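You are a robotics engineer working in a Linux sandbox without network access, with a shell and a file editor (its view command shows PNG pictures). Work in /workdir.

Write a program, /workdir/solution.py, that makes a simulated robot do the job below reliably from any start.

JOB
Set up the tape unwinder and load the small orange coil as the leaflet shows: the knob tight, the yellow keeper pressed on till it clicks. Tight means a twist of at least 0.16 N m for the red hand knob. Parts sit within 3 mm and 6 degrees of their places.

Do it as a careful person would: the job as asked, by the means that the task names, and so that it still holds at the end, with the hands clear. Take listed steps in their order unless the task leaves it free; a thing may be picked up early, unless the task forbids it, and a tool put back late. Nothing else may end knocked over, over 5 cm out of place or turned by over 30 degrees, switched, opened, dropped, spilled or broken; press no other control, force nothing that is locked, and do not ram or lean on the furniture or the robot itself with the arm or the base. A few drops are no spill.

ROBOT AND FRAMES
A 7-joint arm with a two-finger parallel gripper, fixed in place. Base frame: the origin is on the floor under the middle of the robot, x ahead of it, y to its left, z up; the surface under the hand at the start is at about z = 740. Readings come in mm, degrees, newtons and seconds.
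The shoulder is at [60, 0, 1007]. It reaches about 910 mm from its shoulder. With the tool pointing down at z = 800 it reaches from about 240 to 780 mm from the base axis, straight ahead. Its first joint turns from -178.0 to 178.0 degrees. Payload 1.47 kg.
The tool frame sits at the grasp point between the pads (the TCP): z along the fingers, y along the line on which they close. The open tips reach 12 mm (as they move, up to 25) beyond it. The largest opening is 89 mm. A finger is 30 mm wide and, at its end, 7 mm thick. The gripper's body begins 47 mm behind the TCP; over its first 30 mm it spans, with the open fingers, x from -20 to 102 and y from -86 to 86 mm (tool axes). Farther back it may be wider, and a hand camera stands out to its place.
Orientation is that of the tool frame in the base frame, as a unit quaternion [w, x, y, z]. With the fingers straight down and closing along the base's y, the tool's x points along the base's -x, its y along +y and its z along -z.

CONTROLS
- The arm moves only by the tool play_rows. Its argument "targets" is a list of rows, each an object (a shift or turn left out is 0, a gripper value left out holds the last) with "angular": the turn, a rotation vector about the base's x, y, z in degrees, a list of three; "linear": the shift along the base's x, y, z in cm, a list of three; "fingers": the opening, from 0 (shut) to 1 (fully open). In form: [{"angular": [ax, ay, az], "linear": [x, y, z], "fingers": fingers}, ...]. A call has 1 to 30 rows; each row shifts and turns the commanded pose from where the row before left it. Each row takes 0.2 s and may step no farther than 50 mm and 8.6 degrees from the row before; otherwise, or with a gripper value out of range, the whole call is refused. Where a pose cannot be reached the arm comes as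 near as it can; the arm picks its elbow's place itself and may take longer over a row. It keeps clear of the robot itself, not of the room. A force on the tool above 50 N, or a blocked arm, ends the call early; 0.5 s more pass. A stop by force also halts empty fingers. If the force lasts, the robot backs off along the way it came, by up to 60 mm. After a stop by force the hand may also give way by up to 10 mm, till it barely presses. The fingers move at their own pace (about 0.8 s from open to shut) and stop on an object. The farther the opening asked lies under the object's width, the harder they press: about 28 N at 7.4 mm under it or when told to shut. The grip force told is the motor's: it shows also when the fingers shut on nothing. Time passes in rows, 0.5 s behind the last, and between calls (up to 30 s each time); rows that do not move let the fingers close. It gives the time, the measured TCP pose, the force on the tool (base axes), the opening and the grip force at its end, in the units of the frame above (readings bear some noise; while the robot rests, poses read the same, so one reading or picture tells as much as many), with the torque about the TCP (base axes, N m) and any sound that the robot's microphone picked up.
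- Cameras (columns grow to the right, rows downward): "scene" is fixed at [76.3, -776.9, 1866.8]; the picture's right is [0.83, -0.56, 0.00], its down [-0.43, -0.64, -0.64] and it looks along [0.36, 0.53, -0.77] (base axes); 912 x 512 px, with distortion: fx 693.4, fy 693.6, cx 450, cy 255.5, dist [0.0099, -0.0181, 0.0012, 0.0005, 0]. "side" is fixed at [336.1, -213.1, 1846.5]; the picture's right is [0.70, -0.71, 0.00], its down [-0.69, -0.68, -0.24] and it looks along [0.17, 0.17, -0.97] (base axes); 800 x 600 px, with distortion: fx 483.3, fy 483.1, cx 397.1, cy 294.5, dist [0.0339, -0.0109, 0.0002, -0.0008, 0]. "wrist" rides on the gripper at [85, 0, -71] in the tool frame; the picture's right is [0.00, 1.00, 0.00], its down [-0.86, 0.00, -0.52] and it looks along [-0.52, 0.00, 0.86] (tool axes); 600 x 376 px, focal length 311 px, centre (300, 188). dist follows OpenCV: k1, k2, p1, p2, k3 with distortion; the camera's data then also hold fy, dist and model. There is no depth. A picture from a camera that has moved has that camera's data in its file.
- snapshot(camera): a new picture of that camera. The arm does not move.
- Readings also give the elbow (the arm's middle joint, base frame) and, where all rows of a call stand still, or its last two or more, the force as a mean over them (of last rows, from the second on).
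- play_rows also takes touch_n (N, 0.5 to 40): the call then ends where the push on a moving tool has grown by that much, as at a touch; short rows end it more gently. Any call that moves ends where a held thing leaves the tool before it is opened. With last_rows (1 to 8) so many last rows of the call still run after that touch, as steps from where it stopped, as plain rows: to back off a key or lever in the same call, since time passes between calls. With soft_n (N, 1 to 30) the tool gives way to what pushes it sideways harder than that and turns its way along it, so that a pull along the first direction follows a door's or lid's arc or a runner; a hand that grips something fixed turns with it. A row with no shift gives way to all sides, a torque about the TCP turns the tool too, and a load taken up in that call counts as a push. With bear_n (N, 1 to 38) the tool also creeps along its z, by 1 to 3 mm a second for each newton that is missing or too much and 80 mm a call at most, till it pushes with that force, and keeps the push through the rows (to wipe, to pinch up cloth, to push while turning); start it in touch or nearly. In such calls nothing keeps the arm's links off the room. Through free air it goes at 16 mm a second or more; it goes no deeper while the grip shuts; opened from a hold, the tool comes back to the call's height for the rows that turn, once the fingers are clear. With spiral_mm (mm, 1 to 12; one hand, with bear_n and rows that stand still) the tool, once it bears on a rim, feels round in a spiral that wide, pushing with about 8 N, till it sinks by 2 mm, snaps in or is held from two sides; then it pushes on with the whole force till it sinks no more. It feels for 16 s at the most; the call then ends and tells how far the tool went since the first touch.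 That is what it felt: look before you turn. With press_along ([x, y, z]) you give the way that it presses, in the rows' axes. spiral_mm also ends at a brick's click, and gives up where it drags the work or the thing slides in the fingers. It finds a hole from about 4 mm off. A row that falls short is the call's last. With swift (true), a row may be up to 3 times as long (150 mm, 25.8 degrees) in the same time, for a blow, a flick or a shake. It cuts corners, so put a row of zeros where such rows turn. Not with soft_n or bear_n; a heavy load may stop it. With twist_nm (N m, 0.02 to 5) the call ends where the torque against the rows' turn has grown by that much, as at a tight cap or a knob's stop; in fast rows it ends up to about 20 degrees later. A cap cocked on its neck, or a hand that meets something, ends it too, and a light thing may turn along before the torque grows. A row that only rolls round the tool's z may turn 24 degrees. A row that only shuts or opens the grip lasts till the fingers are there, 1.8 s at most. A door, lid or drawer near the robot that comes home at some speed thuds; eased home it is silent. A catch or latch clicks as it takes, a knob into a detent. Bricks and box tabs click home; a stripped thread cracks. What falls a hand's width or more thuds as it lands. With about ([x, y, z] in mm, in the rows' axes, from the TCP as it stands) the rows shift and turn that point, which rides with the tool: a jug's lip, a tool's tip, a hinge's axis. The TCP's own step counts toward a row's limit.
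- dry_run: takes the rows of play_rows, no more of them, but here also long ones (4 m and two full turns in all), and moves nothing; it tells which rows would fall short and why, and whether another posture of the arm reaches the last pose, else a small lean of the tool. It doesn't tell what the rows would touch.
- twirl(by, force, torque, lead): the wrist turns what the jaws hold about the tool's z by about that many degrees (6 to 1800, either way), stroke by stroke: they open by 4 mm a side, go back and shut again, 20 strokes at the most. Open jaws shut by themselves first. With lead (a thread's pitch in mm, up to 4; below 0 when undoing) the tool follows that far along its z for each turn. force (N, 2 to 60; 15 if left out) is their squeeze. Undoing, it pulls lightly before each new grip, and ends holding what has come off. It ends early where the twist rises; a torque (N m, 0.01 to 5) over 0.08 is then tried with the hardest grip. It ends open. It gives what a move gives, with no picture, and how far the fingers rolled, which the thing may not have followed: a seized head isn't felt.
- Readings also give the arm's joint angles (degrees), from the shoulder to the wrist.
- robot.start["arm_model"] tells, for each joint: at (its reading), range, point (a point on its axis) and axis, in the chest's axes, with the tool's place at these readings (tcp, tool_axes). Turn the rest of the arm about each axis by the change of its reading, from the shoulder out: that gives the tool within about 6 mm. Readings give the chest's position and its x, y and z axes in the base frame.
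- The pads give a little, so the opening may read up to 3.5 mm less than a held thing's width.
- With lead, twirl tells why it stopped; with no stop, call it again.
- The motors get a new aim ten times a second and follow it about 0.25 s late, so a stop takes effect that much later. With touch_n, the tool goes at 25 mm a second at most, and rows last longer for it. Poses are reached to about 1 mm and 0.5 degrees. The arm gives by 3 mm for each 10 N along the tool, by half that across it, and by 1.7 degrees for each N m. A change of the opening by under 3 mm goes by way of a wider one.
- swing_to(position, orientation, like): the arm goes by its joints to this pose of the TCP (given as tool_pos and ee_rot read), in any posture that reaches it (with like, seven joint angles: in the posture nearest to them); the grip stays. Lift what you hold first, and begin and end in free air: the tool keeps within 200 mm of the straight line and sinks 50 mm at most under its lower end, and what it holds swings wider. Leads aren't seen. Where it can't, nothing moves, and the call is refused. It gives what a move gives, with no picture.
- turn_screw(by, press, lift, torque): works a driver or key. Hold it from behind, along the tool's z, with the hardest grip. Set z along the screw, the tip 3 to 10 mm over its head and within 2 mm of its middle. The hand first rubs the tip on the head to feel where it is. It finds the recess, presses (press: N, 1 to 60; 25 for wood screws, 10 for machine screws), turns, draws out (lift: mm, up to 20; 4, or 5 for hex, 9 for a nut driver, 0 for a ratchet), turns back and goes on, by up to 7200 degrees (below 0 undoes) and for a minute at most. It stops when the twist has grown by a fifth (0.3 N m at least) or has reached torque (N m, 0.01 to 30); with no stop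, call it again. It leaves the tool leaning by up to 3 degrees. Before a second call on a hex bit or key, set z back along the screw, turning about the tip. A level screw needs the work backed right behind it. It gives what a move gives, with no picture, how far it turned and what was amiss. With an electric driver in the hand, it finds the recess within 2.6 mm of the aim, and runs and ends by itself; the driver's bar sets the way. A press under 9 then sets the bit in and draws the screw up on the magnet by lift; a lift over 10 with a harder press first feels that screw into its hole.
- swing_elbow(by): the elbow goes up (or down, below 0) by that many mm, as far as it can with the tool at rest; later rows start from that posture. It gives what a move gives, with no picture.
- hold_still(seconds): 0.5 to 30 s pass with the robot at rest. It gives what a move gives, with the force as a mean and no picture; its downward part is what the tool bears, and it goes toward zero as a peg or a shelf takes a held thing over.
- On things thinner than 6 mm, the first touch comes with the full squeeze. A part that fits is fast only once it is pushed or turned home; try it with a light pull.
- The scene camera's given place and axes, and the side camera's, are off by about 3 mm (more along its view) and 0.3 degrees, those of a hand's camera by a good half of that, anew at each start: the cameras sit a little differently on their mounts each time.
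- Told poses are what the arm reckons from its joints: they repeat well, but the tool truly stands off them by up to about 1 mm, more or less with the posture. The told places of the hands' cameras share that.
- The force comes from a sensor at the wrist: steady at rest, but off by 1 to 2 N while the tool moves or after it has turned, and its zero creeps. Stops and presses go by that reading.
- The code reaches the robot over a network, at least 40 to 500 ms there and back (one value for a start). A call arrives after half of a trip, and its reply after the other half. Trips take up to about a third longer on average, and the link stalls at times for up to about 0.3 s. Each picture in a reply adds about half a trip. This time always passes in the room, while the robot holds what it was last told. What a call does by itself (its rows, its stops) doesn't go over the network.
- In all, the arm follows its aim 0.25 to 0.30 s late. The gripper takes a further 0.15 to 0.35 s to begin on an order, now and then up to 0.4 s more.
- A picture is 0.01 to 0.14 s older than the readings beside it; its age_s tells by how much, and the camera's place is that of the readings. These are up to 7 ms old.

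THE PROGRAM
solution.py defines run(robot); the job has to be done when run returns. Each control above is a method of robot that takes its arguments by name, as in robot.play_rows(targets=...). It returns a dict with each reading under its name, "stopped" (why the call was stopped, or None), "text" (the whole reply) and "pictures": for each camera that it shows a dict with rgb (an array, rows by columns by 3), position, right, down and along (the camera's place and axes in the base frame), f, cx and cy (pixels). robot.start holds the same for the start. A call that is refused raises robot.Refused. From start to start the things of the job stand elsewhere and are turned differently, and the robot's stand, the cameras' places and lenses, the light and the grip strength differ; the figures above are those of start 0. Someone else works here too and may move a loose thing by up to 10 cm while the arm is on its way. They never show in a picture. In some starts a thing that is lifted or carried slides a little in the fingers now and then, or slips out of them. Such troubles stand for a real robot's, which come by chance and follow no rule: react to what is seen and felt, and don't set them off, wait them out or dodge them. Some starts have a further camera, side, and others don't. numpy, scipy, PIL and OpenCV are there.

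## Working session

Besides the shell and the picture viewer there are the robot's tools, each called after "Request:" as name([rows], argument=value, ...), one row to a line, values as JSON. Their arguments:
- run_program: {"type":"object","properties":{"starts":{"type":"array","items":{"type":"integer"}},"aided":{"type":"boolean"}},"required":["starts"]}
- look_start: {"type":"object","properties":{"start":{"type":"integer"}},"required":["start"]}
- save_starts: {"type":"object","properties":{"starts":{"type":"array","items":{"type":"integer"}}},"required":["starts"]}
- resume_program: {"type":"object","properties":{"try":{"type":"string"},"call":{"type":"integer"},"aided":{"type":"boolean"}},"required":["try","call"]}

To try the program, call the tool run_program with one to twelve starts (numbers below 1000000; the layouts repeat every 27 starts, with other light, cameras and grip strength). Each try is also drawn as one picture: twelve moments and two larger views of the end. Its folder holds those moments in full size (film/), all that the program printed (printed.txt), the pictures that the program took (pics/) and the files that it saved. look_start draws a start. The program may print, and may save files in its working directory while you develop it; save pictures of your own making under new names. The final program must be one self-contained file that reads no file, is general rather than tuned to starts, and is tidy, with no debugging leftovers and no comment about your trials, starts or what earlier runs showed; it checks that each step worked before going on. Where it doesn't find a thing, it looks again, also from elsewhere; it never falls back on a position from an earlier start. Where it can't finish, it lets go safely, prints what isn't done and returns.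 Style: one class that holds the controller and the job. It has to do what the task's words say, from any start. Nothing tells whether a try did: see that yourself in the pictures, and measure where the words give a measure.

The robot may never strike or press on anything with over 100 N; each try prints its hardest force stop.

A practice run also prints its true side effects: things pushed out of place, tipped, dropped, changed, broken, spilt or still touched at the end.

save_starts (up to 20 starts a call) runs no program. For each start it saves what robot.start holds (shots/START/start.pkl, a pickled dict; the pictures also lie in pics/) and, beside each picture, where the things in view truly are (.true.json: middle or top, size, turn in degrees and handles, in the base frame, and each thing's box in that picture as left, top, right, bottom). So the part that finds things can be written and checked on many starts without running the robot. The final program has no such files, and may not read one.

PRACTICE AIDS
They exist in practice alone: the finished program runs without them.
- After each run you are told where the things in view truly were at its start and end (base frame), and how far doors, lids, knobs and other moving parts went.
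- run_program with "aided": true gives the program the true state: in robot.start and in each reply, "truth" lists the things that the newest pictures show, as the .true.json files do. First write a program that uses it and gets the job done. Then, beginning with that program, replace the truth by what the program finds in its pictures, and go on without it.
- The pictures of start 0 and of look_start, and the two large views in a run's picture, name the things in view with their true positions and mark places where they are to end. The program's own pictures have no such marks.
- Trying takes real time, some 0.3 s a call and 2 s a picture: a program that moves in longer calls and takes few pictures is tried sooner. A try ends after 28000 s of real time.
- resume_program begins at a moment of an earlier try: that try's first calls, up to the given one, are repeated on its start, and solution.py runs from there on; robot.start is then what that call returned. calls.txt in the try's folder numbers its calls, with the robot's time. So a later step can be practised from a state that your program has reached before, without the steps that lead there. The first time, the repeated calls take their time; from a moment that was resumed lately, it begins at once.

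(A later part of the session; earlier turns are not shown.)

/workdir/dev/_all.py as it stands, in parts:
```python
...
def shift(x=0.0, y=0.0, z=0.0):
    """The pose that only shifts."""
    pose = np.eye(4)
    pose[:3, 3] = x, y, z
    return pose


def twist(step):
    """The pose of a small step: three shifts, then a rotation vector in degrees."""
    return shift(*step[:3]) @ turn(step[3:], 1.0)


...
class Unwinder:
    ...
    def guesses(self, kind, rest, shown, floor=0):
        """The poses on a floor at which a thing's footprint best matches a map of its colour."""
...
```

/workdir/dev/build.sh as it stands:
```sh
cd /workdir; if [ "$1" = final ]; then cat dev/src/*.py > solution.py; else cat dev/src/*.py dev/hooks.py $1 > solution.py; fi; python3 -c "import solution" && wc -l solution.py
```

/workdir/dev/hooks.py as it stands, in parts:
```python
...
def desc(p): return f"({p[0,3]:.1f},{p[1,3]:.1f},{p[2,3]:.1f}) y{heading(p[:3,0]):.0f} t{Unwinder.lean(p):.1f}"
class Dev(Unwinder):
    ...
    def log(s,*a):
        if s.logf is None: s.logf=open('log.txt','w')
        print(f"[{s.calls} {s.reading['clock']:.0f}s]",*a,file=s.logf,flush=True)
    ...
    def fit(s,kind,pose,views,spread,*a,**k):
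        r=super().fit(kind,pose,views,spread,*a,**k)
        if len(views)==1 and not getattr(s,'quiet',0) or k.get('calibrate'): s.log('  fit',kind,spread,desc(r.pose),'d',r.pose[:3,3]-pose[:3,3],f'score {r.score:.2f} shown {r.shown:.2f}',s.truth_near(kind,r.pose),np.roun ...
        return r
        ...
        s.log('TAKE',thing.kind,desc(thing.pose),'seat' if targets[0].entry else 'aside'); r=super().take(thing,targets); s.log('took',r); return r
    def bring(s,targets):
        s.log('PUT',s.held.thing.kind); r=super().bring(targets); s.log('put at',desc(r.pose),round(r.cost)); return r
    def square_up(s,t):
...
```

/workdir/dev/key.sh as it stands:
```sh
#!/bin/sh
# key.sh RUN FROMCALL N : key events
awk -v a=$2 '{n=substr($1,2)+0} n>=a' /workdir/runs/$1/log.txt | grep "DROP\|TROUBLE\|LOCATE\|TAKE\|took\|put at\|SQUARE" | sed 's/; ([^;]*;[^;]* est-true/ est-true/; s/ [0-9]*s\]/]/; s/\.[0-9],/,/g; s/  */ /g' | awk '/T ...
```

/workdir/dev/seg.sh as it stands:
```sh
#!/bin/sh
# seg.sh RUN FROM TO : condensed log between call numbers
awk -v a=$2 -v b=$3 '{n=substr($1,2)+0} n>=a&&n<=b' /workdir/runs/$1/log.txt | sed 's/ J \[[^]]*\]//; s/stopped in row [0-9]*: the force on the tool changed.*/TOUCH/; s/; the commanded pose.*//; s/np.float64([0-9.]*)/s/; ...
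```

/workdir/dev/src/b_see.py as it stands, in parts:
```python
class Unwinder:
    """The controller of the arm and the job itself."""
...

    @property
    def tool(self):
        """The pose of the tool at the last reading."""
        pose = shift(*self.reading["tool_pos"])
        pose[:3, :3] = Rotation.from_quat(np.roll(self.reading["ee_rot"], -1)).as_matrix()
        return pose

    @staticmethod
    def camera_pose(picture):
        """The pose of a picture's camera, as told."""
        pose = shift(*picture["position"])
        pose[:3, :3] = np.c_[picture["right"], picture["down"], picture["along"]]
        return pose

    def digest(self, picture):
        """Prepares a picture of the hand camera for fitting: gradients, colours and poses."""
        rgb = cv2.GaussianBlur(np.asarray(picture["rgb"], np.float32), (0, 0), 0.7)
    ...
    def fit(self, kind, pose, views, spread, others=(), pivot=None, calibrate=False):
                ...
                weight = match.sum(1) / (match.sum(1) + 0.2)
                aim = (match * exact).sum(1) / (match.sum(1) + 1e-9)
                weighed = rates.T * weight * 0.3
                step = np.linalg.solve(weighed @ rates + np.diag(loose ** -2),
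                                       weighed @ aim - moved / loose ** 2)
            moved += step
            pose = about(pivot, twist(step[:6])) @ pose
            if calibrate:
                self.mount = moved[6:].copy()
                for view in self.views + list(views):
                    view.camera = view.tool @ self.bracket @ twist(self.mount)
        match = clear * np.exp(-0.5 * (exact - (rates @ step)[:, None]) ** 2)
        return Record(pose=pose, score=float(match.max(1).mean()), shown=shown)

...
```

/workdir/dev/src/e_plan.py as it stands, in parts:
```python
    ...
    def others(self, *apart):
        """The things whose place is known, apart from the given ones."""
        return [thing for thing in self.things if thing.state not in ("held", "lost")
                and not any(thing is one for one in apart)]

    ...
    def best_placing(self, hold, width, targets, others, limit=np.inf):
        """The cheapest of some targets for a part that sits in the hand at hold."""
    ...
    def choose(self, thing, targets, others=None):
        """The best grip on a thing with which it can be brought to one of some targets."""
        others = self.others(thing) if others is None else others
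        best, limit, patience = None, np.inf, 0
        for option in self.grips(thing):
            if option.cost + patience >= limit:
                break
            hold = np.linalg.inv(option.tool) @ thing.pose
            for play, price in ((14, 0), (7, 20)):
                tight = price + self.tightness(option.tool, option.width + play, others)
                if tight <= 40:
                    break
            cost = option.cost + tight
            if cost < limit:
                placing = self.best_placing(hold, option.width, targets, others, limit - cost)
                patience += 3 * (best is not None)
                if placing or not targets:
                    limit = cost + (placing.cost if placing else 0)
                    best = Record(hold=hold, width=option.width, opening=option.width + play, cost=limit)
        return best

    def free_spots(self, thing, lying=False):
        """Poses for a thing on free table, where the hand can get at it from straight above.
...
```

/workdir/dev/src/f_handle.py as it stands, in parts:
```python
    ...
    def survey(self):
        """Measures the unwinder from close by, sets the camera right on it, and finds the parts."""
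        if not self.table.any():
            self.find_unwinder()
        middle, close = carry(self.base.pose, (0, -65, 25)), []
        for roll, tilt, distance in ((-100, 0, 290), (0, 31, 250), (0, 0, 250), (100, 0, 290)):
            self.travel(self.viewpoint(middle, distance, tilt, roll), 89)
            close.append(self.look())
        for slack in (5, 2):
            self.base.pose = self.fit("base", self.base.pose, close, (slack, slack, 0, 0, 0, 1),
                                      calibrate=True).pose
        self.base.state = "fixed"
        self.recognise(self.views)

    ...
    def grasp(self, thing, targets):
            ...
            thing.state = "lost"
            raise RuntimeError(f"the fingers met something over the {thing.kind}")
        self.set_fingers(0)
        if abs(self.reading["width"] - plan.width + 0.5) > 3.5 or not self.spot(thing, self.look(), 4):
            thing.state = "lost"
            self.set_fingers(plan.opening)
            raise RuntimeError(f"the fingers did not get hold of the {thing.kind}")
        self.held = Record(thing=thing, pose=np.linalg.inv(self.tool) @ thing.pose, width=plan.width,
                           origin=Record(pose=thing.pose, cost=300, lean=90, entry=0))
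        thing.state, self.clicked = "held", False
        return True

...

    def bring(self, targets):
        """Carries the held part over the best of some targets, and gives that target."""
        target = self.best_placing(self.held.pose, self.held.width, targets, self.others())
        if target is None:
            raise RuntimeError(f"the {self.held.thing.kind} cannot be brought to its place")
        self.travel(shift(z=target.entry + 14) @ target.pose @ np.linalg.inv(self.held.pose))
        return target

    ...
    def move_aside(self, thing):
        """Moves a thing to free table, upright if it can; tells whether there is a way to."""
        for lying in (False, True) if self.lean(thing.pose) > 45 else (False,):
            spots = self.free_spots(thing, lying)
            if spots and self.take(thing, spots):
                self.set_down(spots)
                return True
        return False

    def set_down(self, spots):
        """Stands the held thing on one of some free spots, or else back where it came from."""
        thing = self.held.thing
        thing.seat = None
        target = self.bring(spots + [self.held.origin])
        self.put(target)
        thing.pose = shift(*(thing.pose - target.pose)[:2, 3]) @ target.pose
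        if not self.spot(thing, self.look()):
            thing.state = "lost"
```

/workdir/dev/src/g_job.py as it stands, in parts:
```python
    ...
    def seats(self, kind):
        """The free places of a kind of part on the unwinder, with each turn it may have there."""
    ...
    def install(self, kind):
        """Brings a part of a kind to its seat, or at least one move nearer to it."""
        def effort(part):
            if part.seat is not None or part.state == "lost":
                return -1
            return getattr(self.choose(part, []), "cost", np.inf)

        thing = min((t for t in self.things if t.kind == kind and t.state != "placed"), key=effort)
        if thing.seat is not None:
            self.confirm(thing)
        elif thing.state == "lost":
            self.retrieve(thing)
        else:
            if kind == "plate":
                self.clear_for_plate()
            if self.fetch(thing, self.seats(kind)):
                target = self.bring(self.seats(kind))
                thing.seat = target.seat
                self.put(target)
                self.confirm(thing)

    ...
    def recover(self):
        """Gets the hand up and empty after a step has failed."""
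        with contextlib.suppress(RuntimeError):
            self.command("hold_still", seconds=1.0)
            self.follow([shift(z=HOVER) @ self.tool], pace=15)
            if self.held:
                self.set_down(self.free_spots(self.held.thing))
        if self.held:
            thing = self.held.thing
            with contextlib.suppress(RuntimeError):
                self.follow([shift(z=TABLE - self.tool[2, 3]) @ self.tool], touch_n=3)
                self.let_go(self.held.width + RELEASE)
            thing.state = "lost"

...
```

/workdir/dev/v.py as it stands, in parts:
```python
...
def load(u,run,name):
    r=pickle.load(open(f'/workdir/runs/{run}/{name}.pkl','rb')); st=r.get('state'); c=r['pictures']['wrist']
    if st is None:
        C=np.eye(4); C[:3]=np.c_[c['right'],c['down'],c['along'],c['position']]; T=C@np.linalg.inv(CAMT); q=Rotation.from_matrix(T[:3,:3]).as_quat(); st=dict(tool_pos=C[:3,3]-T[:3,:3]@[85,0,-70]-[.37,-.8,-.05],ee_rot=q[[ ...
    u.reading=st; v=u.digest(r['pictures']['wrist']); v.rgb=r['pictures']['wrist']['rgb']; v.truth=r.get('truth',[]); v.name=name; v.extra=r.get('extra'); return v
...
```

```bash
cd /workdir/dev; python3 - <<'E'
import re
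p='src/b_see.py'; s=open(p).read()
s=s.replace('''                self.mount = moved[6:].copy()
                for view in self.views + list(views):
                    view.camera = view.tool @ self.bracket @ twist(self.mount)
''','''                self.set_mount(moved[6:].copy(), views)
''')
s=s.replace('''    @staticmethod
    def best_step(''','''    def set_mount(self, mount, views):
        """Notes how the camera sits on its mount, and corrects some views by it."""
        self.mount = mount
        for view in views:
            view.camera = view.tool @ self.bracket @ twist(mount)

    def calibrate(self, views):
        """Measures the unwinder's base and the camera's seat together, from many first guesses."""
        fits = []
        for guess in itertools.product((-3.0, 0.0, 3.0), repeat=3):
            self.set_mount(np.r_[guess, np.zeros(3)], views)
            fit = self.fit("base", self.base.pose, views, (6, 6, 0, 0, 0, 1), calibrate=True)
            fits.append(Record(pose=fit.pose, score=fit.score, mount=self.mount))
        best = max(fits, key=lambda fit: fit.score)
        self.set_mount(best.mount, views)
        self.base.pose = self.fit("base", best.pose, views, (2, 2, 0, 0, 0, 1), calibrate=True).pose
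        self.set_mount(self.mount, self.views)

    @staticmethod
    def best_step(''')
open(p,'w').write(s)
p='src/f_handle.py'; s=open(p).read()
s=s.replace('''        for slack in (5, 2):
            self.base.pose = self.fit("base", self.base.pose, close, (slack, slack, 0, 0, 0, 1),
                                      calibrate=True).pose
''','''        self.calibrate(close)
''')
open(p,'w').write(s)
E
cat > t_cal2.py <<'E'
from t_loc import *
rng=np.random.default_rng(1)
for run in sys.argv[1:]:
    st=pickle.load(open(f'/workdir/runs/{run}/v00.pkl','rb'))['extra']['start']; u=Unwinder(Record(start=st))
    close=[load(u,run,f'v{i:02d}') for i in range(7,11)]
    base=[t for t in close[0].extra['things'] if t['kind']=='base'][0]['pose']
    u.base.pose=base; t0=time.time(); u.calibrate(close); f=u.fit('base',u.base.pose,close,(.1,.1,0,0,0,0))
    print(run,desc(u.base.pose),round(f.score,3),u.mount,f'{time.time()-t0:.1f}s',flush=True)
    good=u.bracket@twist(u.mount); ref=u.base.pose; out=[]
    for k in range(5):
        err=rng.normal(size=6)*[2.2,2.2,3.5,.2,.2,.2]
        u.bracket=good@np.linalg.inv(twist(err)); u.base.pose=shift(*rng.normal(size=2)*2.5)@ref; u.calibrate(close)
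        out.append(f'{np.abs(err[:3]).max():.1f}:{np.abs(u.mount-err)[:3].max():.2f}')
    print('   ',out,flush=True)
E
python3 t_cal2.py 019_start19 019_start20 019_start25 018_start17
```

```text
019_start19 (559.8,40.4,740.0) yaw 0.0 tilt 0.0 0.672 [ 1.93  3.04 -3.59  0.06  0.    0.02] 1.4s
    ['1.8:0.27', '0.8:0.13', '2.7:0.30', '6.0:0.82', '4.5:0.50']
019_start20 (560.0,-60.2,740.0) yaw -0.0 tilt 0.0 0.652 [ 1.16 -0.06 -0.09  0.    0.12 -0.01] 1.3s
    ['2.7:0.18', '2.0:0.06', '4.4:0.19', '1.0:0.32', '1.8:0.34']
019_start25 (559.8,40.3,740.0) yaw 0.1 tilt 0.0 0.63 [-1.03 -0.34 -0.22 -0.08 -0.03 -0.07] 1.4s
    ['5.7:0.26', '3.1:0.19', '5.0:0.34', '3.1:0.08', '1.9:0.27']
018_start17 (559.6,40.3,740.0) yaw 0.2 tilt 0.0 0.63 [-1.95 -0.49 -0.57 -0.27 -0.16 -0.07] 1.3s
    ['8.6:2.17', '1.8:0.16', '2.1:0.46', '1.1:0.16', '2.3:0.21']
```

```bash
cd /workdir/dev; sed -i 's/itertools.product((-3.0, 0.0, 3.0), repeat=3)/itertools.product((-4.5, -1.5, 1.5, 4.5), repeat=3)/' src/b_see.py; cat src/d_move.py; sh key.sh 019_start26 0 400 | grep -n -i -E "roller|TROUBLE" | tail -24 | cut -c1-200
```

```text
    # ---------------------------------------------------------------- the arm

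    def forward(self, joints):
        """The tool's pose at some joint angles, and a point and the axis of each joint."""
        start = self.robot.start
        model, chest = start["arm_model"], np.array(start["chest axes"])
        pose, places, axes = np.eye(4), [], []
        for angle, point, axis in zip(joints - model["at"], model["point"], model["axis"]):
            point, axis = start["chest position"] + point @ chest, axis @ chest
            places.append(pose[:3, :3] @ point + pose[:3, 3])
            axes.append(pose[:3, :3] @ axis)
            step = turn(axis / np.linalg.norm(axis), angle)
            step[:3, 3] = point - step[:3, :3] @ point
            pose = pose @ step
        return pose @ self.first_pose, np.array(places), np.array(axes)

    @staticmethod
    def difference(start, goal):
        """The shift and the rotation vector from one pose to another."""
        spin = cv2.Rodrigues(goal[:3, :3] @ start[:3, :3].T)[0].ravel()
        return goal[:3, 3] - start[:3, 3], np.degrees(spin)

    def posture(self, goal, seed=None):
        """Joint angles that come nearest to a pose, with the elbow up unless a seed is given."""
        if seed is None:
            bearing = heading(goal[:3, 3] - 200 * goal[:3, 2])
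            roll = (bearing - heading(goal[:3, 1]) - 90 + 180) % 360 - 180
            seed = [bearing, 10, 0, 95, 0, 70, roll]
        joints = np.array(seed, float)
        low, high = np.minimum(JOINT_LIMITS[0], joints), np.maximum(JOINT_LIMITS[1], joints)
        for _ in range(30):
            pose, places, axes = self.forward(joints)
            move, spin = self.difference(pose, goal)
            error = np.r_[move, 4 * spin]
            if np.linalg.norm(error) < 0.5:
                break
            rates = np.c_[np.radians(np.cross(axes, pose[:3, 3] - places)), 4 * axes].T
            rates[:, 2] = 0
            step = rates.T @ np.linalg.solve(rates @ rates.T + 0.02 * np.eye(6), error)
            joints = np.clip(joints + step * min(1, 25 / np.abs(step).max()), low, high)
        return Record(joints=joints, places=places, reached=np.linalg.norm(error) < 1.0)

    def hand_points(self, tool, opening):
        """Points all over the fingers and the hand."""
        return np.vstack([carry(tool, HAND_POINTS)]
                         + [carry(finger, FINGER_POINTS) for finger in self.fingers(tool, opening)])

    def in_the_way(self, points, others, margin):
        """A thing that the points would come too near when lowered into place, or None."""
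        for other in others:
            model = SHAPES[other.kind]
            corners = carry(other.pose, model.corners)
            near = points[(points < corners.max(0) + margin).all(1)
                          & (points[:, :2] > corners[:, :2].min(0) - margin).all(1)]
            if len(near) and self.hidden(model, other.pose, near, near + 500 * Z, -margin).any():
                return other
        return None

    def command(self, control, **arguments):
        """Calls a control of the robot, and notes what was heard and whether a load was lost."""
        try:
            self.reading = getattr(self.robot, control)(**arguments)
        except self.robot.Refused as refusal:
            raise RuntimeError(f"the robot refused to move: {refusal}") from refusal
        self.clicked |= bool(re.search("heard.*(snap|click)", self.reading["text"]))
        if self.held and self.reading["width"] < self.held.width - 5:
            lost, self.held = self.held.thing, None
            lost.pose, lost.state = self.tool @ shift(z=20), "lost"
            raise RuntimeError(f"the {lost.kind} slipped out of the fingers")
        return self.reading["stopped"]

    def follow(self, poses, pace=45.0, opening=None, **guards):
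        """Moves in straight lines through some poses; tells what stopped it, if anything did."""
        rows, last = [], self.tool
        for pose in poses:
            move, spin = self.difference(last, pose)
            count = int(max(np.linalg.norm(move) / pace, np.linalg.norm(spin) / 8.0)) + 1
            rows += [{"linear": (move / count / 10).tolist(), "angular": (spin / count).tolist()}] * count
            last = pose
        if opening is not None:
            rows[0] = dict(rows[0], fingers=min(opening / 89.0, 1.0))
        for first in range(0, len(rows), 30):
            stopped = self.command("play_rows", targets=rows[first:first + 30], **guards)
            if stopped:
                return stopped
        return None

    def set_fingers(self, opening):
        """Opens the fingers to a width, or shuts them on what is between them."""
        self.command("play_rows", targets=[{"fingers": min(opening / 89.0, 1.0)}])

    def route(self, goal, opening):
        """The lowest clear way to a pose: straight up, across by the joints and straight down."""
        start, joints = self.tool, np.array(self.reading["joint angles"])
        others = [t for t in self.things if t.state not in ("held", "lost")]
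        load = self.hand_points(np.eye(4), max(opening, self.reading["width"]))
        if self.held:
            load = np.r_[load, carry(self.held.pose, cloud(SHAPES[self.held.thing.kind], 10))]
        for level, arch in ROUTES:
            ends = [shift(z=max(0, TABLE + level - carry(pose, load)[:, 2].min())) @ pose
                    for pose in (start, goal)]
            first, last = self.posture(ends[0], joints).joints, self.posture(ends[1]).joints
            fold = arch * (FOLDED - (first + last) / 2) * (0, 1, 0, 1, 1, 1, 0)
            span = (np.abs(last - first) + 2 * np.abs(fold)).max()
            count = int(max(np.linalg.norm(self.difference(*ends)[0]) / 28, span / 5.2)) + 2
            shares = 0.5 - 0.5 * np.cos(np.pi * np.arange(count + 1) / count)
            way = [self.forward(first + share * (last - first) + np.sin(np.pi * share) * fold)[0]
                   for share in shares]
            sweep = (carry(pose, load) for pose in way)
            if all(points[:, 2].min() > TABLE + 45 and not self.in_the_way(points, others, 16)
                   for points in sweep):
                return way + [goal]
        raise RuntimeError("there is no clear way for the hand")

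    def travel(self, goal, opening=None):
        """Takes the hand to a pose in free air, over whatever is on the table."""
        for _ in range(3):
            way = self.route(goal, opening or 0.0)
            if opening is not None and way[0][2, 3] > self.tool[2, 3] + 3:
                self.follow(way[:1])
            stopped = self.follow(way, opening=opening)
            if stopped and "left the tool" not in stopped:
                raise RuntimeError(f"the arm was stopped on its way: {stopped}")
            if abs(self.reading["joint angles"][2]) > 25:
                self.command("swing_elbow", by=150)
            move, spin = self.difference(self.tool, goal)
            if np.linalg.norm(move) < 6 and np.linalg.norm(spin) < 3:
                return
        raise RuntimeError("the arm does not get to where it has to be")

    def look(self):
        """Takes a picture with the hand camera, once the arm has come to rest."""
        self.command("hold_still", seconds=0.5)
        return self.digest(self.robot.snapshot(camera="wrist")["pictures"]["wrist"])

    def viewpoint(self, point, distance, tilt, roll=0.0):
        """The tool's pose at which the camera faces a point from a distance."""
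        pose = turn(Z, heading(point) + roll) @ turn(Y, -tilt) @ DOWN
        return shift(*point - carry(pose @ self.bracket, distance * Z)) @ pose
4:[48] TROUBLE the bearing slipped out of the fingers
21:[204] TROUBLE the fingers did not get hold of the coil
32:[299] TAKE roller (679,-63,740.0) y-0 t0.0 seat
34:[320] TAKE roller (648,-453,740.0) y-0 t0.0 seat
35:[330] DROP roller row 12 18
36:[320] TAKE roller (648,-453,740.0) y-0 t0.0 seat
37:[332] TROUBLE the roller slipped out of the fingers
38:[343] LOCATE roller (624,-266,752.0) y-52 t90.0 0.81 est-true [ 0. -0. 1.] tilt 90
39:[352] LOCATE roller (624,-266,752.0) y-49 t90.0 0.89 est-true [-0.1 -0.3 1. ] tilt 90
40:[352] TAKE roller (624,-266,752.0) y-49 t90.0 aside
42:[374] TAKE roller (346,-275,752.0) y23 t90.0 aside
44:[396] TAKE roller (347,-274,752.0) y-155 t90.0 aside
46:[417] TAKE roller (347,-273,752.0) y-157 t90.0 aside
48:[438] TAKE roller (348,-271,752.0) y-156 t90.0 aside
50:[459] TAKE roller (347,-270,752.0) y-156 t90.0 aside
52:[480] TAKE roller (348,-270,752.0) y-157 t90.0 aside
54:[501] TAKE roller (349,-269,752.0) y-157 t90.0 aside
56:[522] TAKE roller (348,-269,752.0) y-157 t90.0 aside
58:[543] TAKE roller (348,-269,752.0) y-157 t90.0 aside
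60:[564] TAKE roller (348,-269,752.0) y-157 t90.0 aside
62:[585] TAKE roller (348,-269,752.0) y-157 t90.0 aside
```

```bash
cd /workdir/dev; sh seg.sh 019_start26 374 396 210 | head -50
```

```text
[374 856s] look 78 (358.0,-270.6,843.3) y-157 t0.1
[374 856s] fit roller (8, 8, 0, 0, 0, 20) (346.5,-275.6,752.0) y23 t90.0 d [ 0.6 0.5 -0. ] score 0.83 shown 1.00 est-true [-0.7 -0.7 1. ] tilt 90 
[374 856s] TAKE roller (346.5,-275.6,752.0) y23 t90.0 seat
[374 856s] took False
[374 856s] TAKE roller (346.5,-275.6,752.0) y23 t90.0 aside
[375 869s] 30 (364.5,-265.0,843.3) y-33 t13.8 w 38.4 F [ 0.9 -0.1 0.1] 
[376 873s] 13 (367.4,-266.6,846.5) y23 t20.1 w 38.4 F [ 0.6 0.2 -0.1] 
[378 874s] look 79 (367.4,-266.6,846.5) y23 t20.1
[378 874s] fit roller (8, 8, 0, 0, 0, 20) (347.6,-274.1,752.0) y-138 t90.0 d [ 1.1 1.4 -0. ] score 0.86 shown 1.00 est-true [0.4 0.7 1. ] tilt 90 
[379 877s] 2 (368.8,-265.2,812.9) y23 t20.1 w 38.4 F [ 0.5 -0.1 -0.2] 
[380 879s] 1 {'touch_n': 5} (369.0,-265.1,777.4) y23 t20.1 w 38.4 F [ 0.2 -0.2 -0.1] 
[381 880s] 1 {'touch_n': 5} (368.8,-265.8,772.5) y23 t20.0 w 38.4 F [0.2 0.1 0. ] 
[382 882s] 1 (368.8,-265.7,772.5) y23 t20.0 w 22.3 F [0. 0. 0.] 
[384 883s] look 80 (368.8,-265.8,772.5) y23 t20.0
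[384 883s] fit roller (4, 4, 0, 0, 0, s) (348.1,-274.0,752.0) y3 t90.0 d [ 0.6 0.1 -0. ] score 0.73 shown 0.54 est-true [1. 0.7 1. ] tilt 90 
[385 886s] 4 (369.0,-264.6,802.3) y23 t20.0 w 22.3 F [ 0. 0.1 -0.3] 
[385 886s] took True
[385 886s] PUT roller
[386 888s] 7 (369.2,-266.6,786.1) y23 t20.0 w 22.3 F [0. 0.2 0. ] 
[386 888s] put at (348.1,-274.0,752.0) y3 t90.0 305
[388 890s] look 81 (369.1,-266.5,786.4) y23 t20.0
[388 890s] fit roller (0.1, 0.1, 0.1, 0, 0, 0) (348.4,-274.7,766.0) y165 t89.8 d [ 0. -0. -0.] score 0.81 shown 0.54 est-true [1.2 1.1 0.9] tilt 90 
[388 890s] fit roller (0.7, 0.3, 9, 0.5, 10, 0.5) (348.1,-274.9,765.6) y54 t89.8 d [-0.2 -0.2 -0.4] score 0.85 shown 0.54 est-true [1. 0.9 0.6] tilt 90 
[388 890s] fit roller (3, 0.3, 5, 0.5, 5, 2) (347.5,-275.2,765.2) y62 t89.9 d [-0.8 -0.5 -0.7] score 0.87 shown 0.54 est-true [0.3 0.6 0.3] tilt 90 
[388 890s] fit roller (8, 0.5, 9, 0.5, 20, 4) (347.4,-275.3,765.1) y67 t89.9 d [-1. -0.6 -0.8] score 0.87 shown 0.54 est-true [0.2 0.5 0.2] tilt 90 
[389 892s] 1 (368.4,-265.6,784.1) y23 t20.0 w 22.3 F [-0.1 0.2 -0.1] 
[390 893s] 2 {'touch_n': 4} (368.7,-265.6,776.9) y23 t20.0 w 22.3 F [ 0. 0. -0.4] 
[391 894s] 1 {'touch_n': 3} (368.9,-265.6,772.3) y23 t20.0 w 22.3 F [0.1 0.1 0.6] TOUCH
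[392 896s] 1 (368.8,-265.6,772.3) y23 t20.0 w 32.4 F [ 0. -0.1 0.1] 
[393 898s] 4 (369.0,-266.4,802.1) y23 t20.0 w 32.4 F [0.1 0.1 0.1] 
[394 899s] 2 (369.6,-266.1,847.5) y23 t19.9 w 32.4 F [0.1 0.2 0.4] 
[396 901s] look 82 (369.4,-266.0,847.1) y23 t20.0
[396 901s] fit roller (8, 8, 0, 0, 0, 20) (347.5,-274.0,752.0) y-155 t90.0 d [-0.7 -0.1 -0. ] score 0.87 shown 1.00 est-true [0.3 0.8 1. ] tilt 90 
[396 901s] TAKE roller (347.5,-274.0,752.0) y-155 t90.0 seat
[396 901s] took False
[396 901s] TAKE roller (347.5,-274.0,752.0) y-155 t90.0 aside
```

```bash
cd /workdir/dev; python3 - <<'E'
def sub(p,a,b):
    s=open(p).read(); assert s.count(a)==1,(p,a,s.count(a)); open(p,'w').write(s.replace(a,b))
sub('src/e_plan.py','''                    best = Record(hold=hold, width=option.width, opening=option.width + play, cost=limit)
''','''                    best = Record(hold=hold, width=option.width, opening=option.width + play,
                                  placing=placing, cost=limit)
''')
sub('src/f_handle.py','''                           origin=Record(pose=thing.pose, cost=300, lean=90, entry=0))
''','''                           planned=plan.placing, origin=Record(pose=thing.pose, entry=0))
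''')
sub('src/f_handle.py','''    def bring(self, targets):
        """Carries the held part over the best of some targets, and gives that target."""
        target = self.best_placing(self.held.pose, self.held.width, targets, self.others())
        if target is None:
            raise RuntimeError(f"the {self.held.thing.kind} cannot be brought to its place")
''','''    def bring(self, targets, fallback):
        """Carries the held part over the best of some targets, or else a fallback; gives that one."""
        target = self.best_placing(self.held.pose, self.held.width, targets, self.others()) or fallback
''')
sub('src/f_handle.py','self.set_down(spots)\n','self.set_down(spots, self.held.planned)\n')
sub('src/f_handle.py','''    def set_down(self, spots):
        """Stands the held thing on one of some free spots, or else back where it came from."""''','''    def set_down(self, spots, fallback):
        """Puts the held thing down on one of some free spots, or else on a fallback."""''')
sub('src/f_handle.py','self.bring(spots + [self.held.origin])','self.bring(spots, fallback)')
sub('src/g_job.py','self.bring(self.seats(kind))','self.bring(self.seats(kind), self.held.planned)')
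sub('src/g_job.py','self.set_down(self.free_spots(self.held.thing))','self.set_down(self.free_spots(self.held.thing), self.held.origin)')
sub('hooks.py','''    def bring(s,targets):
        s.log('PUT',s.held.thing.kind); r=super().bring(targets); s.log('put at',desc(r.pose),round(r.cost)); return r''','''    def bring(s,targets,fb):
        s.log('PUT',s.held.thing.kind); r=super().bring(targets,fb); s.log('put at',desc(r.pose),'FALLBACK' if r is fb else round(r.cost)); return r
    def calibrate(s,views):
        s.quiet=2; super().calibrate(views); s.quiet=0; s.log('calibrated',desc(s.base.pose),np.round(s.mount,2).tolist(),round(super().fit('base',s.base.pose,views,(.1,.1,0,0,0,0)).score,2))''')
sub('hooks.py',"if len(views)==1 and not getattr(s,'quiet',0) or k.get('calibrate'):","if len(views)==1 and not getattr(s,'quiet',0):")
sub('x_slip.py','def bring(s,targets):','def bring(s,targets,fb):')
sub('x_slip.py','super().bring(targets)','super().bring(targets,fb)')
E
cat build.sh brief.sh key.sh; sh build.sh; cd ..; python3 -c "import solution"; sed -n 75,205p dev/src/c_find.py
```

```text
cd /workdir; if [ "$1" = final ]; then cat dev/src/*.py > solution.py; else cat dev/src/*.py dev/hooks.py $1 > solution.py; fi; python3 -c "import solution" && wc -l solution.py
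#!/bin/sh
# brief.sh RUNPREFIX : troubles and ends
for d in /workdir/runs/$1*; do echo "== $(basename $d): $(tail -1 $d/log.txt | cut -c1-40) spirals $(grep -c spiral_mm $d/log.txt)"; grep "TROUBLE\|aside" $d/log.txt | cut -c1-150; grep -v "^Trouble\|^clock" $d/printed.txt | tail -4 | cut -c1-200; done
#!/bin/sh
# key.sh RUN FROMCALL N : key events
awk -v a=$2 '{n=substr($1,2)+0} n>=a' /workdir/runs/$1/log.txt | grep "DROP\|TROUBLE\|LOCATE\|TAKE\|took\|put at\|SQUARE" | sed 's/; ([^;]*;[^;]* est-true/ est-true/; s/ [0-9]*s\]/]/; s/\.[0-9],/,/g; s/  */ /g' | awk '/TAKE/{t=$0;next} /took False/{next} /took True/{print t;next} /TROUBLE/{if(t)print t; t=""} {print}' | uniq | cut -c1-150 | head -$3
1529 solution.py

    def guesses(self, kind, rest, shown, floor=0):
        """The poses on a floor at which a thing's footprint best matches a map of its colour."""
        model, period = SHAPES[kind], KINDS[kind].period
        if rest is LYING or kind == "base":
            period = 180
        elif kind in ("plate", "knob"):
            period = 0
        half = int(model.radius / CELL) + (16 if kind == "retainer" else 6)
        poses = [turn(Z, yaw) @ self.resting(kind, rest) for yaw in range(0, period or 1, 10)]
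        matches = []
        for pose in poses:
            inside = np.zeros((2 * half + 1,) * 2, np.float32)
            for solid in model.solids:
                spots = np.rint(carry(pose, solid)[:, :2] / CELL).astype(np.int32) + half
                cv2.fillConvexPoly(inside, cv2.convexHull(spots), 1.0)
            around = cv2.dilate(inside, np.ones((11, 11))) - cv2.dilate(inside, np.ones((3, 3)))
            matches.append(cv2.filter2D(shown, -1, inside / inside.sum() - around / around.sum()))
        best, result = np.max(matches, axis=0), []
        for _ in range(KINDS[kind].count + 3):
            _, value, _, (column, row) = cv2.minMaxLoc(best)
            if value < 0.17:
                break
            pose = poses[int(np.argmax([match[row, column] for match in matches]))]
            place = shift(*MAP_CORNER + CELL * np.array([column, row]), floor)
            result.append(Record(pose=place @ pose, match=value, rank=value))
            cv2.circle(best, (column, row), int(0.8 * model.radius / CELL), 0.0, -1)
        return result

    @staticmethod
    def bed(kind, pose):
        """A frame in a thing's middle that is level if the thing is, and else slopes with it."""
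        axis = pose[:3, 2]
        up = axis * axis[2] if abs(axis[2]) > 0.7 else Z - axis * axis[2]
        hinge = np.cross(Z, up / np.linalg.norm(up))
        sine = np.linalg.norm(hinge) + 1e-9
        return shift(*carry(pose, SHAPES[kind].middle)) @ turn(hinge / sine, np.degrees(np.arcsin(sine)))

    def settle(self, kind, pose, views, slack, others, spin=False):
        """Fits a resting thing along its bed; with spin, its turn there is tried anew."""
        upright = abs(pose[2, 2]) > 0.7
        swing = min(20, np.degrees(slack / SHAPES[kind].radius) + 4)
        if upright:
            swing *= KINDS[kind].period > 0
            yaws = {"base": (0, 180), "coil": (0, 180), "plate": range(0, 120, 10), "knob": (0, 20, 40)}
        else:
            yaws = {"pin": (0, 180)}
        bed = self.bed(kind, pose)
        fits = [self.fit(kind, about(bed, turn(Z, yaw)) @ pose, views, (slack, slack, 0, 0, 0, swing),
                         others, bed) for yaw in (yaws.get(kind, (0,)) if spin else (0,))]
        return max(fits, key=lambda fit: fit.score)

    @staticmethod
    def distinct(kind, finds):
        """The surest of some finds at each place, the surest first."""
        kept, model = [], SHAPES[kind]
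        for find in sorted(finds, key=lambda find: -find.rank):
            gaps = (carry(find.pose, model.middle) - carry(k.pose, model.middle) for k in kept)
            if all(np.linalg.norm(gap[:2]) > 0.85 * model.radius for gap in gaps):
                kept.append(find)
        return kept

    def detect(self, kind, views, others):
        """All the places where the views show a thing of a kind on the table, the surest first."""
        sort, found = KINDS[kind], []
        shown = self.from_above(views, sort.colour, sort.level, self.covers(kind, 0, others))
        for rest in sort.rests:
            for guess in self.guesses(kind, rest, shown):
                fit = self.settle(kind, guess.pose, views, 7, others, spin=True)
                fit.rank = fit.score + 0.3 * guess.match + 0.1 * (kind == "pin" and rest is LYING)
                if fit.rank > 0.55 and (kind == "base" or self.on_table(fit.pose[:3, 3])):
                    found.append(fit)
        return self.distinct(kind, found)

    @staticmethod
    def floor_under(point, others):
        """The height of the highest top that lies under a point."""
        tops = [TABLE]
        for other in others:
            model = SHAPES[other.kind]
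            for solid, planes in zip(model.solids, model.planes):
                top = carry(other.pose, solid)[:, 2].max()
                inside = np.linalg.inv(other.pose) @ (*point[:2], top - 1, 1)
                if top < point[2] and (planes @ inside).max() < 0:
                    tops.append(top)
        return max(tops)

    def tumble(self, kind, pose, views, others):
        """Fits a thing that may lie aslant or on top of others; it is taken as level if it can be."""
        fits = []
        for slope in SLOPES:
            fit = Record(pose=about(self.bed(kind, pose), slope) @ pose)
            for spread in ((8, 8, 12, 0, 0, 0), (2, 2, 2, 10, 10, 10), (3, 3, 3, 4, 4, 4)):
                fit = self.fit(kind, fit.pose, views, spread, others)
            fits.append(fit)
        aslant = max(fits, key=lambda fit: fit.score).pose
        if abs(aslant[2, 2]) <= 0.7:
            aslant = aslant @ turn(Z, heading(aslant[2]) - 180)
        bed = self.bed(kind, aslant)
        level = shift(*bed[:3, 3]) @ np.linalg.inv(bed) @ aslant
        drop = carry(level, SHAPES[kind].corners)[:, 2].min() - self.floor_under(bed[:3, 3], others)
        aslant, level = (self.settle(kind, start, views, 3, others, spin=True)
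                         for start in (aslant, shift(z=-drop) @ level))
        aslant.score -= 0.06
        return max(level, aslant, key=lambda fit: fit.score)

    def locate(self, kind, views, others, hints=()):
        """All the places where the views show a thing of a kind in any pose, the surest first."""
        sort, starts = KINDS[kind], list(hints)
        maps = [self.from_above(views, sort.colour, floor + sort.level, self.covers(kind, floor, others))
                for floor in FLOORS]
        for rest in sort.rests:
            guesses = [guess for floor, shown in zip(FLOORS, maps)
                       for guess in self.guesses(kind, rest, shown, floor)
                       if self.on_table(guess.pose[:3, 3])]
            starts += self.distinct(kind, guesses)[:5]
        found = []
        for start in starts:
            fit = self.tumble(kind, start.pose, views, others)
            rank = fit.score + 0.3 * start.match - self.doubt(kind, fit.pose, views, others)
            found.append(Record(pose=fit.pose, match=start.match, rank=rank))
        return self.distinct(kind, found)

    def doubt(self, kind, pose, views, others):
        """How much speaks against a pose: seen from one side only, inside a thing, or in the air."""
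        points = carry(pose, cloud(SHAPES[kind], SHAPES[kind].radius / 4))
        seen = sum(self.outline(kind, pose, view, others)[2] > 0.4 for view in views)
        foot = points[:, 2].min() - TABLE
        inside = foot < -4 or self.in_the_way(points, others, -3.5) is not None
        afloat = foot > 4 and self.in_the_way(points, others, 5) is None
        return 0.1 * (seen < 2) + 0.15 * inside + 0.2 * afloat
```

Request:
run_program(starts=[40,41,42,43,44,45,46,47], aided=true)

```text
start 40: the program ran to its end; ended at 597 s after 301 calls; force stops 0; side effects: none; picture: runs/020_start40/film.png
truly, at the start (base frame, mm): thrust bearing middle [363.0, -340.0, 748.0], turned -119.0 degrees; coil plate middle [474.0, 211.0, 758.0], turned -55.0 degrees; centring pin middle [681.0, -32.0, 757.0], turned 132.0 degrees; centring pin middle [727.0, -82.0, 757.0], turned 99.0 degrees; centring pin middle [463.0, -85.0, 757.0], turned -43.0 degrees; small orange tape coil middle [672.0, -310.0, 751.0], turned 91.0 degrees; three-armed coil retainer middle [756.0, 381.0, 749.0], turned -125.0 degrees; white guide roller middle [633.0, -114.0, 755.0], turned 124.0 degrees; white guide roller middle [616.0, -482.0, 755.0], turned 6.0 degrees; red hand knob middle [681.0, 138.0, 749.0], turned -165.0 degrees; yellow roller keeper middle [422.0, -153.0, 747.0], turned -86.0 degrees
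truly, at the end (base frame, mm): thrust bearing middle [560.0, 40.0, 760.0], turned -77.0 degrees; coil plate middle [560.0, 40.0, 786.0], turned -90.0 degrees; centring pin middle [606.0, 40.0, 785.0], turned 132.0 degrees; centring pin middle [536.0, 81.0, 785.0], turned 54.0 degrees; centring pin middle [537.0, 0.0, 785.0], turned -13.0 degrees; small orange tape coil middle [559.0, 40.0, 787.0], turned 88.0 degrees; three-armed coil retainer middle [576.0, 40.0, 813.0], turned -90.0 degrees; white guide roller middle [573.0, -110.0, 787.0], turned 140.0 degrees; white guide roller middle [548.0, -110.0, 787.0], turned 36.0 degrees; red hand knob middle [560.0, 40.0, 832.0], turned -179.0 degrees; yellow roller keeper middle [560.0, -110.0, 810.0], turned -90.0 degrees; leaflet middle [890.0, -18.0, 873.0], turned -93.0 degrees
The job is done.
clock 596.7 pictures 58

start 41: the program ran to its end; ended at 679 s after 328 calls; force stops 0; side effects: none; picture: runs/020_start41/film.png
truly, at the start (base frame, mm): thrust bearing middle [692.0, -70.0, 748.0], turned -33.0 degrees; coil plate middle [493.0, 219.0, 758.0], turned -83.0 degrees; centring pin middle [445.0, -566.0, 757.0], turned 98.0 degrees; centring pin middle [456.0, -444.0, 757.0], turned -80.0 degrees; centring pin middle [449.0, -137.0, 757.0], turned -3.0 degrees; small orange tape coil middle [749.0, -487.0, 751.0], turned -80.0 degrees; three-armed coil retainer middle [819.0, 338.0, 749.0], turned 106.0 degrees; white guide roller middle [511.0, -523.0, 755.0], turned -98.0 degrees; white guide roller middle [744.0, -222.0, 755.0], turned 67.0 degrees; red hand knob middle [470.0, 58.0, 749.0], turned -53.0 degrees; yellow roller keeper middle [677.0, -162.0, 747.0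], turned 135.0 degrees
truly, at the end (base frame, mm): thrust bearing middle [560.0, -60.0, 760.0], turned -34.0 degrees; coil plate middle [560.0, -60.0, 786.0], turned -90.0 degrees; centring pin middle [607.0, -60.0, 785.0], turned 157.0 degrees; centring pin middle [536.0, -101.0, 785.0], turned -95.0 degrees; centring pin middle [537.0, -19.0, 785.0], turned -19.0 degrees; small orange tape coil middle [560.0, -60.0, 787.0], turned -91.0 degrees; three-armed coil retainer middle [552.0, -45.0, 813.0], turned 30.0 degrees; white guide roller middle [573.0, -210.0, 787.0], turned -68.0 degrees; white guide roller middle [547.0, -210.0, 787.0], turned 82.0 degrees; red hand knob middle [560.0, -60.0, 832.0], turned -111.0 degrees; yellow roller keeper middle [560.0, -210.0, 810.0], turned 90.0 degrees; leaflet middle [910.0, -39.0, 873.0], turned -87.0 degrees
The job is done.
clock 678.5 pictures 64

start 42: the program ran to its end; ended at 809 s after 368 calls; force stops 0; side effects: none; picture: runs/020_start42/film.png
truly, at the start (base frame, mm): thrust bearing middle [322.0, -259.0, 748.0], turned 59.0 degrees; coil plate middle [607.0, 54.0, 758.0], turned -92.0 degrees; centring pin middle [704.0, -184.0, 757.0], turned -134.0 degrees; centring pin middle [435.0, -178.0, 757.0], turned 135.0 degrees; centring pin middle [716.0, -277.0, 757.0], turned 134.0 degrees; small orange tape coil middle [687.0, -543.0, 751.0], turned 73.0 degrees; three-armed coil retainer middle [670.0, 274.0, 749.0], turned -105.0 degrees; white guide roller middle [715.0, -386.0, 755.0], turned 30.0 degrees; white guide roller middle [479.0, -230.0, 755.0], turned -168.0 degrees; red hand knob middle [353.0, -133.0, 749.0], turned 0.0 degrees; yellow roller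 keeper middle [432.0, -316.0, 747.0], turned 116.0 degrees
truly, at the end (base frame, mm): thrust bearing middle [560.0, -160.0, 760.0], turned 86.0 degrees; coil plate middle [560.0, -160.0, 786.0], turned -91.0 degrees; centring pin middle [538.0, -119.0, 785.0], turned -139.0 degrees; centring pin middle [607.0, -160.0, 785.0], turned 119.0 degrees; centring pin middle [537.0, -200.0, 785.0], turned 133.0 degrees; small orange tape coil middle [560.0, -160.0, 787.0], turned -91.0 degrees; three-armed coil retainer middle [577.0, -159.0, 813.0], turned -90.0 degrees; white guide roller middle [547.0, -310.0, 787.0], turned 61.0 degrees; white guide roller middle [573.0, -310.0, 787.0], turned -173.0 degrees; red hand knob middle [560.0, -160.0, 832.0], turned 3.0 degrees; yellow roller keeper middle [560.0, -310.0, 810.0], turned 90.0 degrees; leaflet middle [902.0, -79.0, 873.0], turned -89.0 degrees
Could not place the bearing: the fingers did not get hold of the bearing.
Could not place the pin: the pin slipped out of the fingers.
The job is done.
clock 808.8 pictures 75

start 43: the program ran to its end; ended at 744 s after 380 calls; force stops 0; side effects: none; picture: runs/020_start43/film.png
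truly, at the start (base frame, mm): thrust bearing middle [678.0, -326.0, 748.0], turned -84.0 degrees; coil plate middle [664.0, 23.0, 758.0], turned -18.0 degrees; centring pin middle [356.0, -292.0, 757.0], turned -31.0 degrees; centring pin middle [645.0, -296.0, 747.0], turned 92.0 degrees; centring pin middle [600.0, -375.0, 747.0], turned -1.0 degrees; small orange tape coil middle [719.0, -544.0, 751.0], turned 116.0 degrees; three-armed coil retainer middle [801.0, 275.0, 749.0], turned 40.0 degrees; white guide roller middle [468.0, -391.0, 755.0], turned 132.0 degrees; white guide roller middle [709.0, -187.0, 755.0], turned 96.0 degrees; red hand knob middle [719.0, -265.0, 749.0], turned 6.0 degrees; yellow roller keeper middle [353.0, -151.0, 747.0], turned -39.0 degrees
truly, at the end (base frame, mm): thrust bearing middle [560.0, -160.0, 760.0], turned -67.0 degrees; coil plate middle [560.0, -160.0, 786.0], turned -89.0 degrees; centring pin middle [536.0, -120.0, 785.0], turned -1.0 degrees; centring pin middle [537.0, -201.0, 785.0], turned 130.0 degrees; centring pin middle [607.0, -160.0, 785.0], turned 88.0 degrees; small orange tape coil middle [560.0, -159.0, 787.0], turned 91.0 degrees; three-armed coil retainer middle [551.0, -145.0, 813.0], turned 31.0 degrees; white guide roller middle [548.0, -310.0, 787.0], turned 177.0 degrees; white guide roller middle [573.0, -310.0, 787.0], turned 97.0 degrees; red hand knob middle [560.0, -160.0, 832.0], turned 1.0 degrees; yellow roller keeper middle [560.0, -310.0, 810.0], turned -90.0 degrees; leaflet middle [929.0, -200.0, 873.0], turned -90.0 degrees
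The job is done.
clock 743.7 pictures 72

start 44: the program ran to its end; ended at 696 s after 340 calls; force stops 0; side effects: none; picture: runs/020_start44/film.png
truly, at the start (base frame, mm): thrust bearing middle [746.0, -190.0, 748.0], turned 99.0 degrees; coil plate middle [517.0, 306.0, 758.0], turned -122.0 degrees; centring pin middle [472.0, -65.0, 757.0], turned 130.0 degrees; centring pin middle [624.0, -167.0, 757.0], turned 55.0 degrees; centring pin middle [369.0, -352.0, 757.0], turned 178.0 degrees; small orange tape coil middle [724.0, -374.0, 751.0], turned 109.0 degrees; three-armed coil retainer middle [837.0, 328.0, 749.0], turned 8.0 degrees; white guide roller middle [685.0, -105.0, 755.0], turned 33.0 degrees; white guide roller middle [434.0, -382.0, 755.0], turned 8.0 degrees; red hand knob middle [435.0, 131.0, 749.0], turned 80.0 degrees; yellow roller keeper middle [536.0, -224.0, 747.0], turned 176.0 degrees
truly, at the end (base frame, mm): thrust bearing middle [560.0, 40.0, 760.0], turned 113.0 degrees; coil plate middle [560.0, 40.0, 786.0], turned 150.0 degrees; centring pin middle [537.0, -1.0, 785.0], turned 161.0 degrees; centring pin middle [536.0, 81.0, 785.0], turned 86.0 degrees; centring pin middle [607.0, 41.0, 785.0], turned -136.0 degrees; small orange tape coil middle [560.0, 40.0, 787.0], turned -92.0 degrees; three-armed coil retainer middle [551.0, 54.0, 813.0], turned 31.0 degrees; white guide roller middle [547.0, -110.0, 787.0], turned 33.0 degrees; white guide roller middle [572.0, -110.0, 787.0], turned 67.0 degrees; red hand knob middle [560.0, 40.0, 832.0], turned 68.0 degrees; yellow roller keeper middle [560.0, -110.0, 810.0], turned -90.0 degrees; leaflet middle [929.0, 0.0, 873.0], turned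 -90.0 degrees
Could not place the keeper: the fingers did not get hold of the keeper.
The job is done.
clock 696.1 pictures 67

start 45: the program ran to its end; ended at 625 s after 328 calls; force stops 0; side effects: none; picture: runs/020_start45/film.png
truly, at the start (base frame, mm): thrust bearing middle [677.0, -48.0, 748.0], turned 79.0 degrees; coil plate middle [626.0, 120.0, 758.0], turned -109.0 degrees; centring pin middle [420.0, 55.0, 757.0], turned 98.0 degrees; centring pin middle [469.0, -190.0, 757.0], turned 31.0 degrees; centring pin middle [338.0, -393.0, 757.0], turned 24.0 degrees; small orange tape coil middle [674.0, -367.0, 751.0], turned 69.0 degrees; three-armed coil retainer middle [833.0, 392.0, 749.0], turned -80.0 degrees; white guide roller middle [435.0, -457.0, 755.0], turned -118.0 degrees; white guide roller middle [681.0, -514.0, 755.0], turned 160.0 degrees; red hand knob middle [687.0, -140.0, 749.0], turned -83.0 degrees; yellow roller keeper middle [381.0, -127.0, 747.0], turned 60.0 degrees
truly, at the end (base frame, mm): thrust bearing middle [560.0, -59.0, 760.0], turned 74.0 degrees; coil plate middle [560.0, -60.0, 786.0], turned -90.0 degrees; centring pin middle [536.0, -20.0, 785.0], turned 68.0 degrees; centring pin middle [607.0, -60.0, 785.0], turned 61.0 degrees; centring pin middle [537.0, -100.0, 785.0], turned 99.0 degrees; small orange tape coil middle [560.0, -61.0, 787.0], turned 29.0 degrees; three-armed coil retainer middle [576.0, -60.0, 813.0], turned -91.0 degrees; white guide roller middle [573.0, -210.0, 787.0], turned -118.0 degrees; white guide roller middle [548.0, -210.0, 787.0], turned -156.0 degrees; red hand knob middle [560.0, -60.0, 832.0], turned -51.0 degrees; yellow roller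 keeper middle [560.0, -210.0, 810.0], turned 90.0 degrees; leaflet middle [910.0, -34.0, 873.0], turned -87.0 degrees
The job is done.
clock 624.9 pictures 64

start 46: the program ran to its end; ended at 623 s after 317 calls; force stops 0; side effects: none; picture: runs/020_start46/film.png
truly, at the start (base frame, mm): thrust bearing middle [737.0, -63.0, 748.0], turned -72.0 degrees; coil plate middle [678.0, 180.0, 758.0], turned 62.0 degrees; centring pin middle [387.0, -187.0, 757.0], turned -62.0 degrees; centring pin middle [369.0, -123.0, 757.0], turned -84.0 degrees; centring pin middle [608.0, -407.0, 757.0], turned 13.0 degrees; small orange tape coil middle [790.0, -356.0, 751.0], turned 147.0 degrees; three-armed coil retainer middle [665.0, 458.0, 749.0], turned -151.0 degrees; white guide roller middle [454.0, 54.0, 755.0], turned -42.0 degrees; white guide roller middle [751.0, -146.0, 755.0], turned -148.0 degrees; red hand knob middle [427.0, 159.0, 749.0], turned 117.0 degrees; yellow roller keeper middle [423.0, -135.0, 747.0], turned 111.0 degrees
truly, at the end (base frame, mm): thrust bearing middle [560.0, 40.0, 760.0], turned -76.0 degrees; coil plate middle [560.0, 40.0, 786.0], turned 30.0 degrees; centring pin middle [607.0, 40.0, 785.0], turned -32.0 degrees; centring pin middle [536.0, 80.0, 785.0], turned -85.0 degrees; centring pin middle [536.0, 0.0, 785.0], turned 58.0 degrees; small orange tape coil middle [560.0, 40.0, 787.0], turned -91.0 degrees; three-armed coil retainer middle [552.0, 26.0, 813.0], turned 151.0 degrees; white guide roller middle [547.0, -110.0, 787.0], turned -99.0 degrees; white guide roller middle [572.0, -110.0, 787.0], turned -133.0 degrees; red hand knob middle [560.0, 40.0, 832.0], turned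 125.0 degrees; yellow roller keeper middle [560.0, -110.0, 810.0], turned 89.0 degrees; leaflet middle [929.0, 0.0, 873.0], turned -90.0 degrees
The job is done.
clock 623.0 pictures 62

start 47: the program ran to its end; ended at 821 s after 380 calls; force stops 0; side effects: none; picture: runs/020_start47/film.png
truly, at the start (base frame, mm): thrust bearing middle [453.0, -31.0, 748.0], turned -180.0 degrees; coil plate middle [685.0, 71.0, 758.0], turned -79.0 degrees; centring pin middle [370.0, -118.0, 757.0], turned -52.0 degrees; centring pin middle [443.0, -284.0, 757.0], turned -69.0 degrees; centring pin middle [343.0, -395.0, 757.0], turned 23.0 degrees; small orange tape coil middle [726.0, -463.0, 751.0], turned -112.0 degrees; three-armed coil retainer middle [571.0, 334.0, 749.0], turned -119.0 degrees; white guide roller middle [561.0, -412.0, 755.0], turned 160.0 degrees; white guide roller middle [504.0, -522.0, 755.0], turned 113.0 degrees; red hand knob middle [420.0, -153.0, 749.0], turned -69.0 degrees; yellow roller keeper middle [761.0, -115.0, 747.0], turned 9.0 degrees
truly, at the end (base frame, mm): thrust bearing middle [560.0, -60.0, 760.0], turned 163.0 degrees; coil plate middle [560.0, -60.0, 786.0], turned -90.0 degrees; centring pin middle [537.0, -18.0, 785.0], turned -52.0 degrees; centring pin middle [536.0, -101.0, 785.0], turned -21.0 degrees; centring pin middle [607.0, -60.0, 785.0], turned 83.0 degrees; small orange tape coil middle [559.0, -59.0, 787.0], turned -90.0 degrees; three-armed coil retainer middle [551.0, -74.0, 813.0], turned 150.0 degrees; white guide roller middle [547.0, -210.0, 787.0], turned -157.0 degrees; white guide roller middle [572.0, -210.0, 787.0], turned 143.0 degrees; red hand knob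 middle [560.0, -60.0, 832.0], turned -51.0 degrees; yellow roller keeper middle [560.0, -210.0, 810.0], turned 90.0 degrees; leaflet middle [923.0, -119.0, 873.0], turned -90.0 degrees
Could not place the retainer: the retainer slipped out of the fingers.
Could not place the retainer: the retainer slipped out of the fingers.
Could not place the retainer: the retainer slipped out of the fingers.
The job is done.
clock 821.2 pictures 80
```

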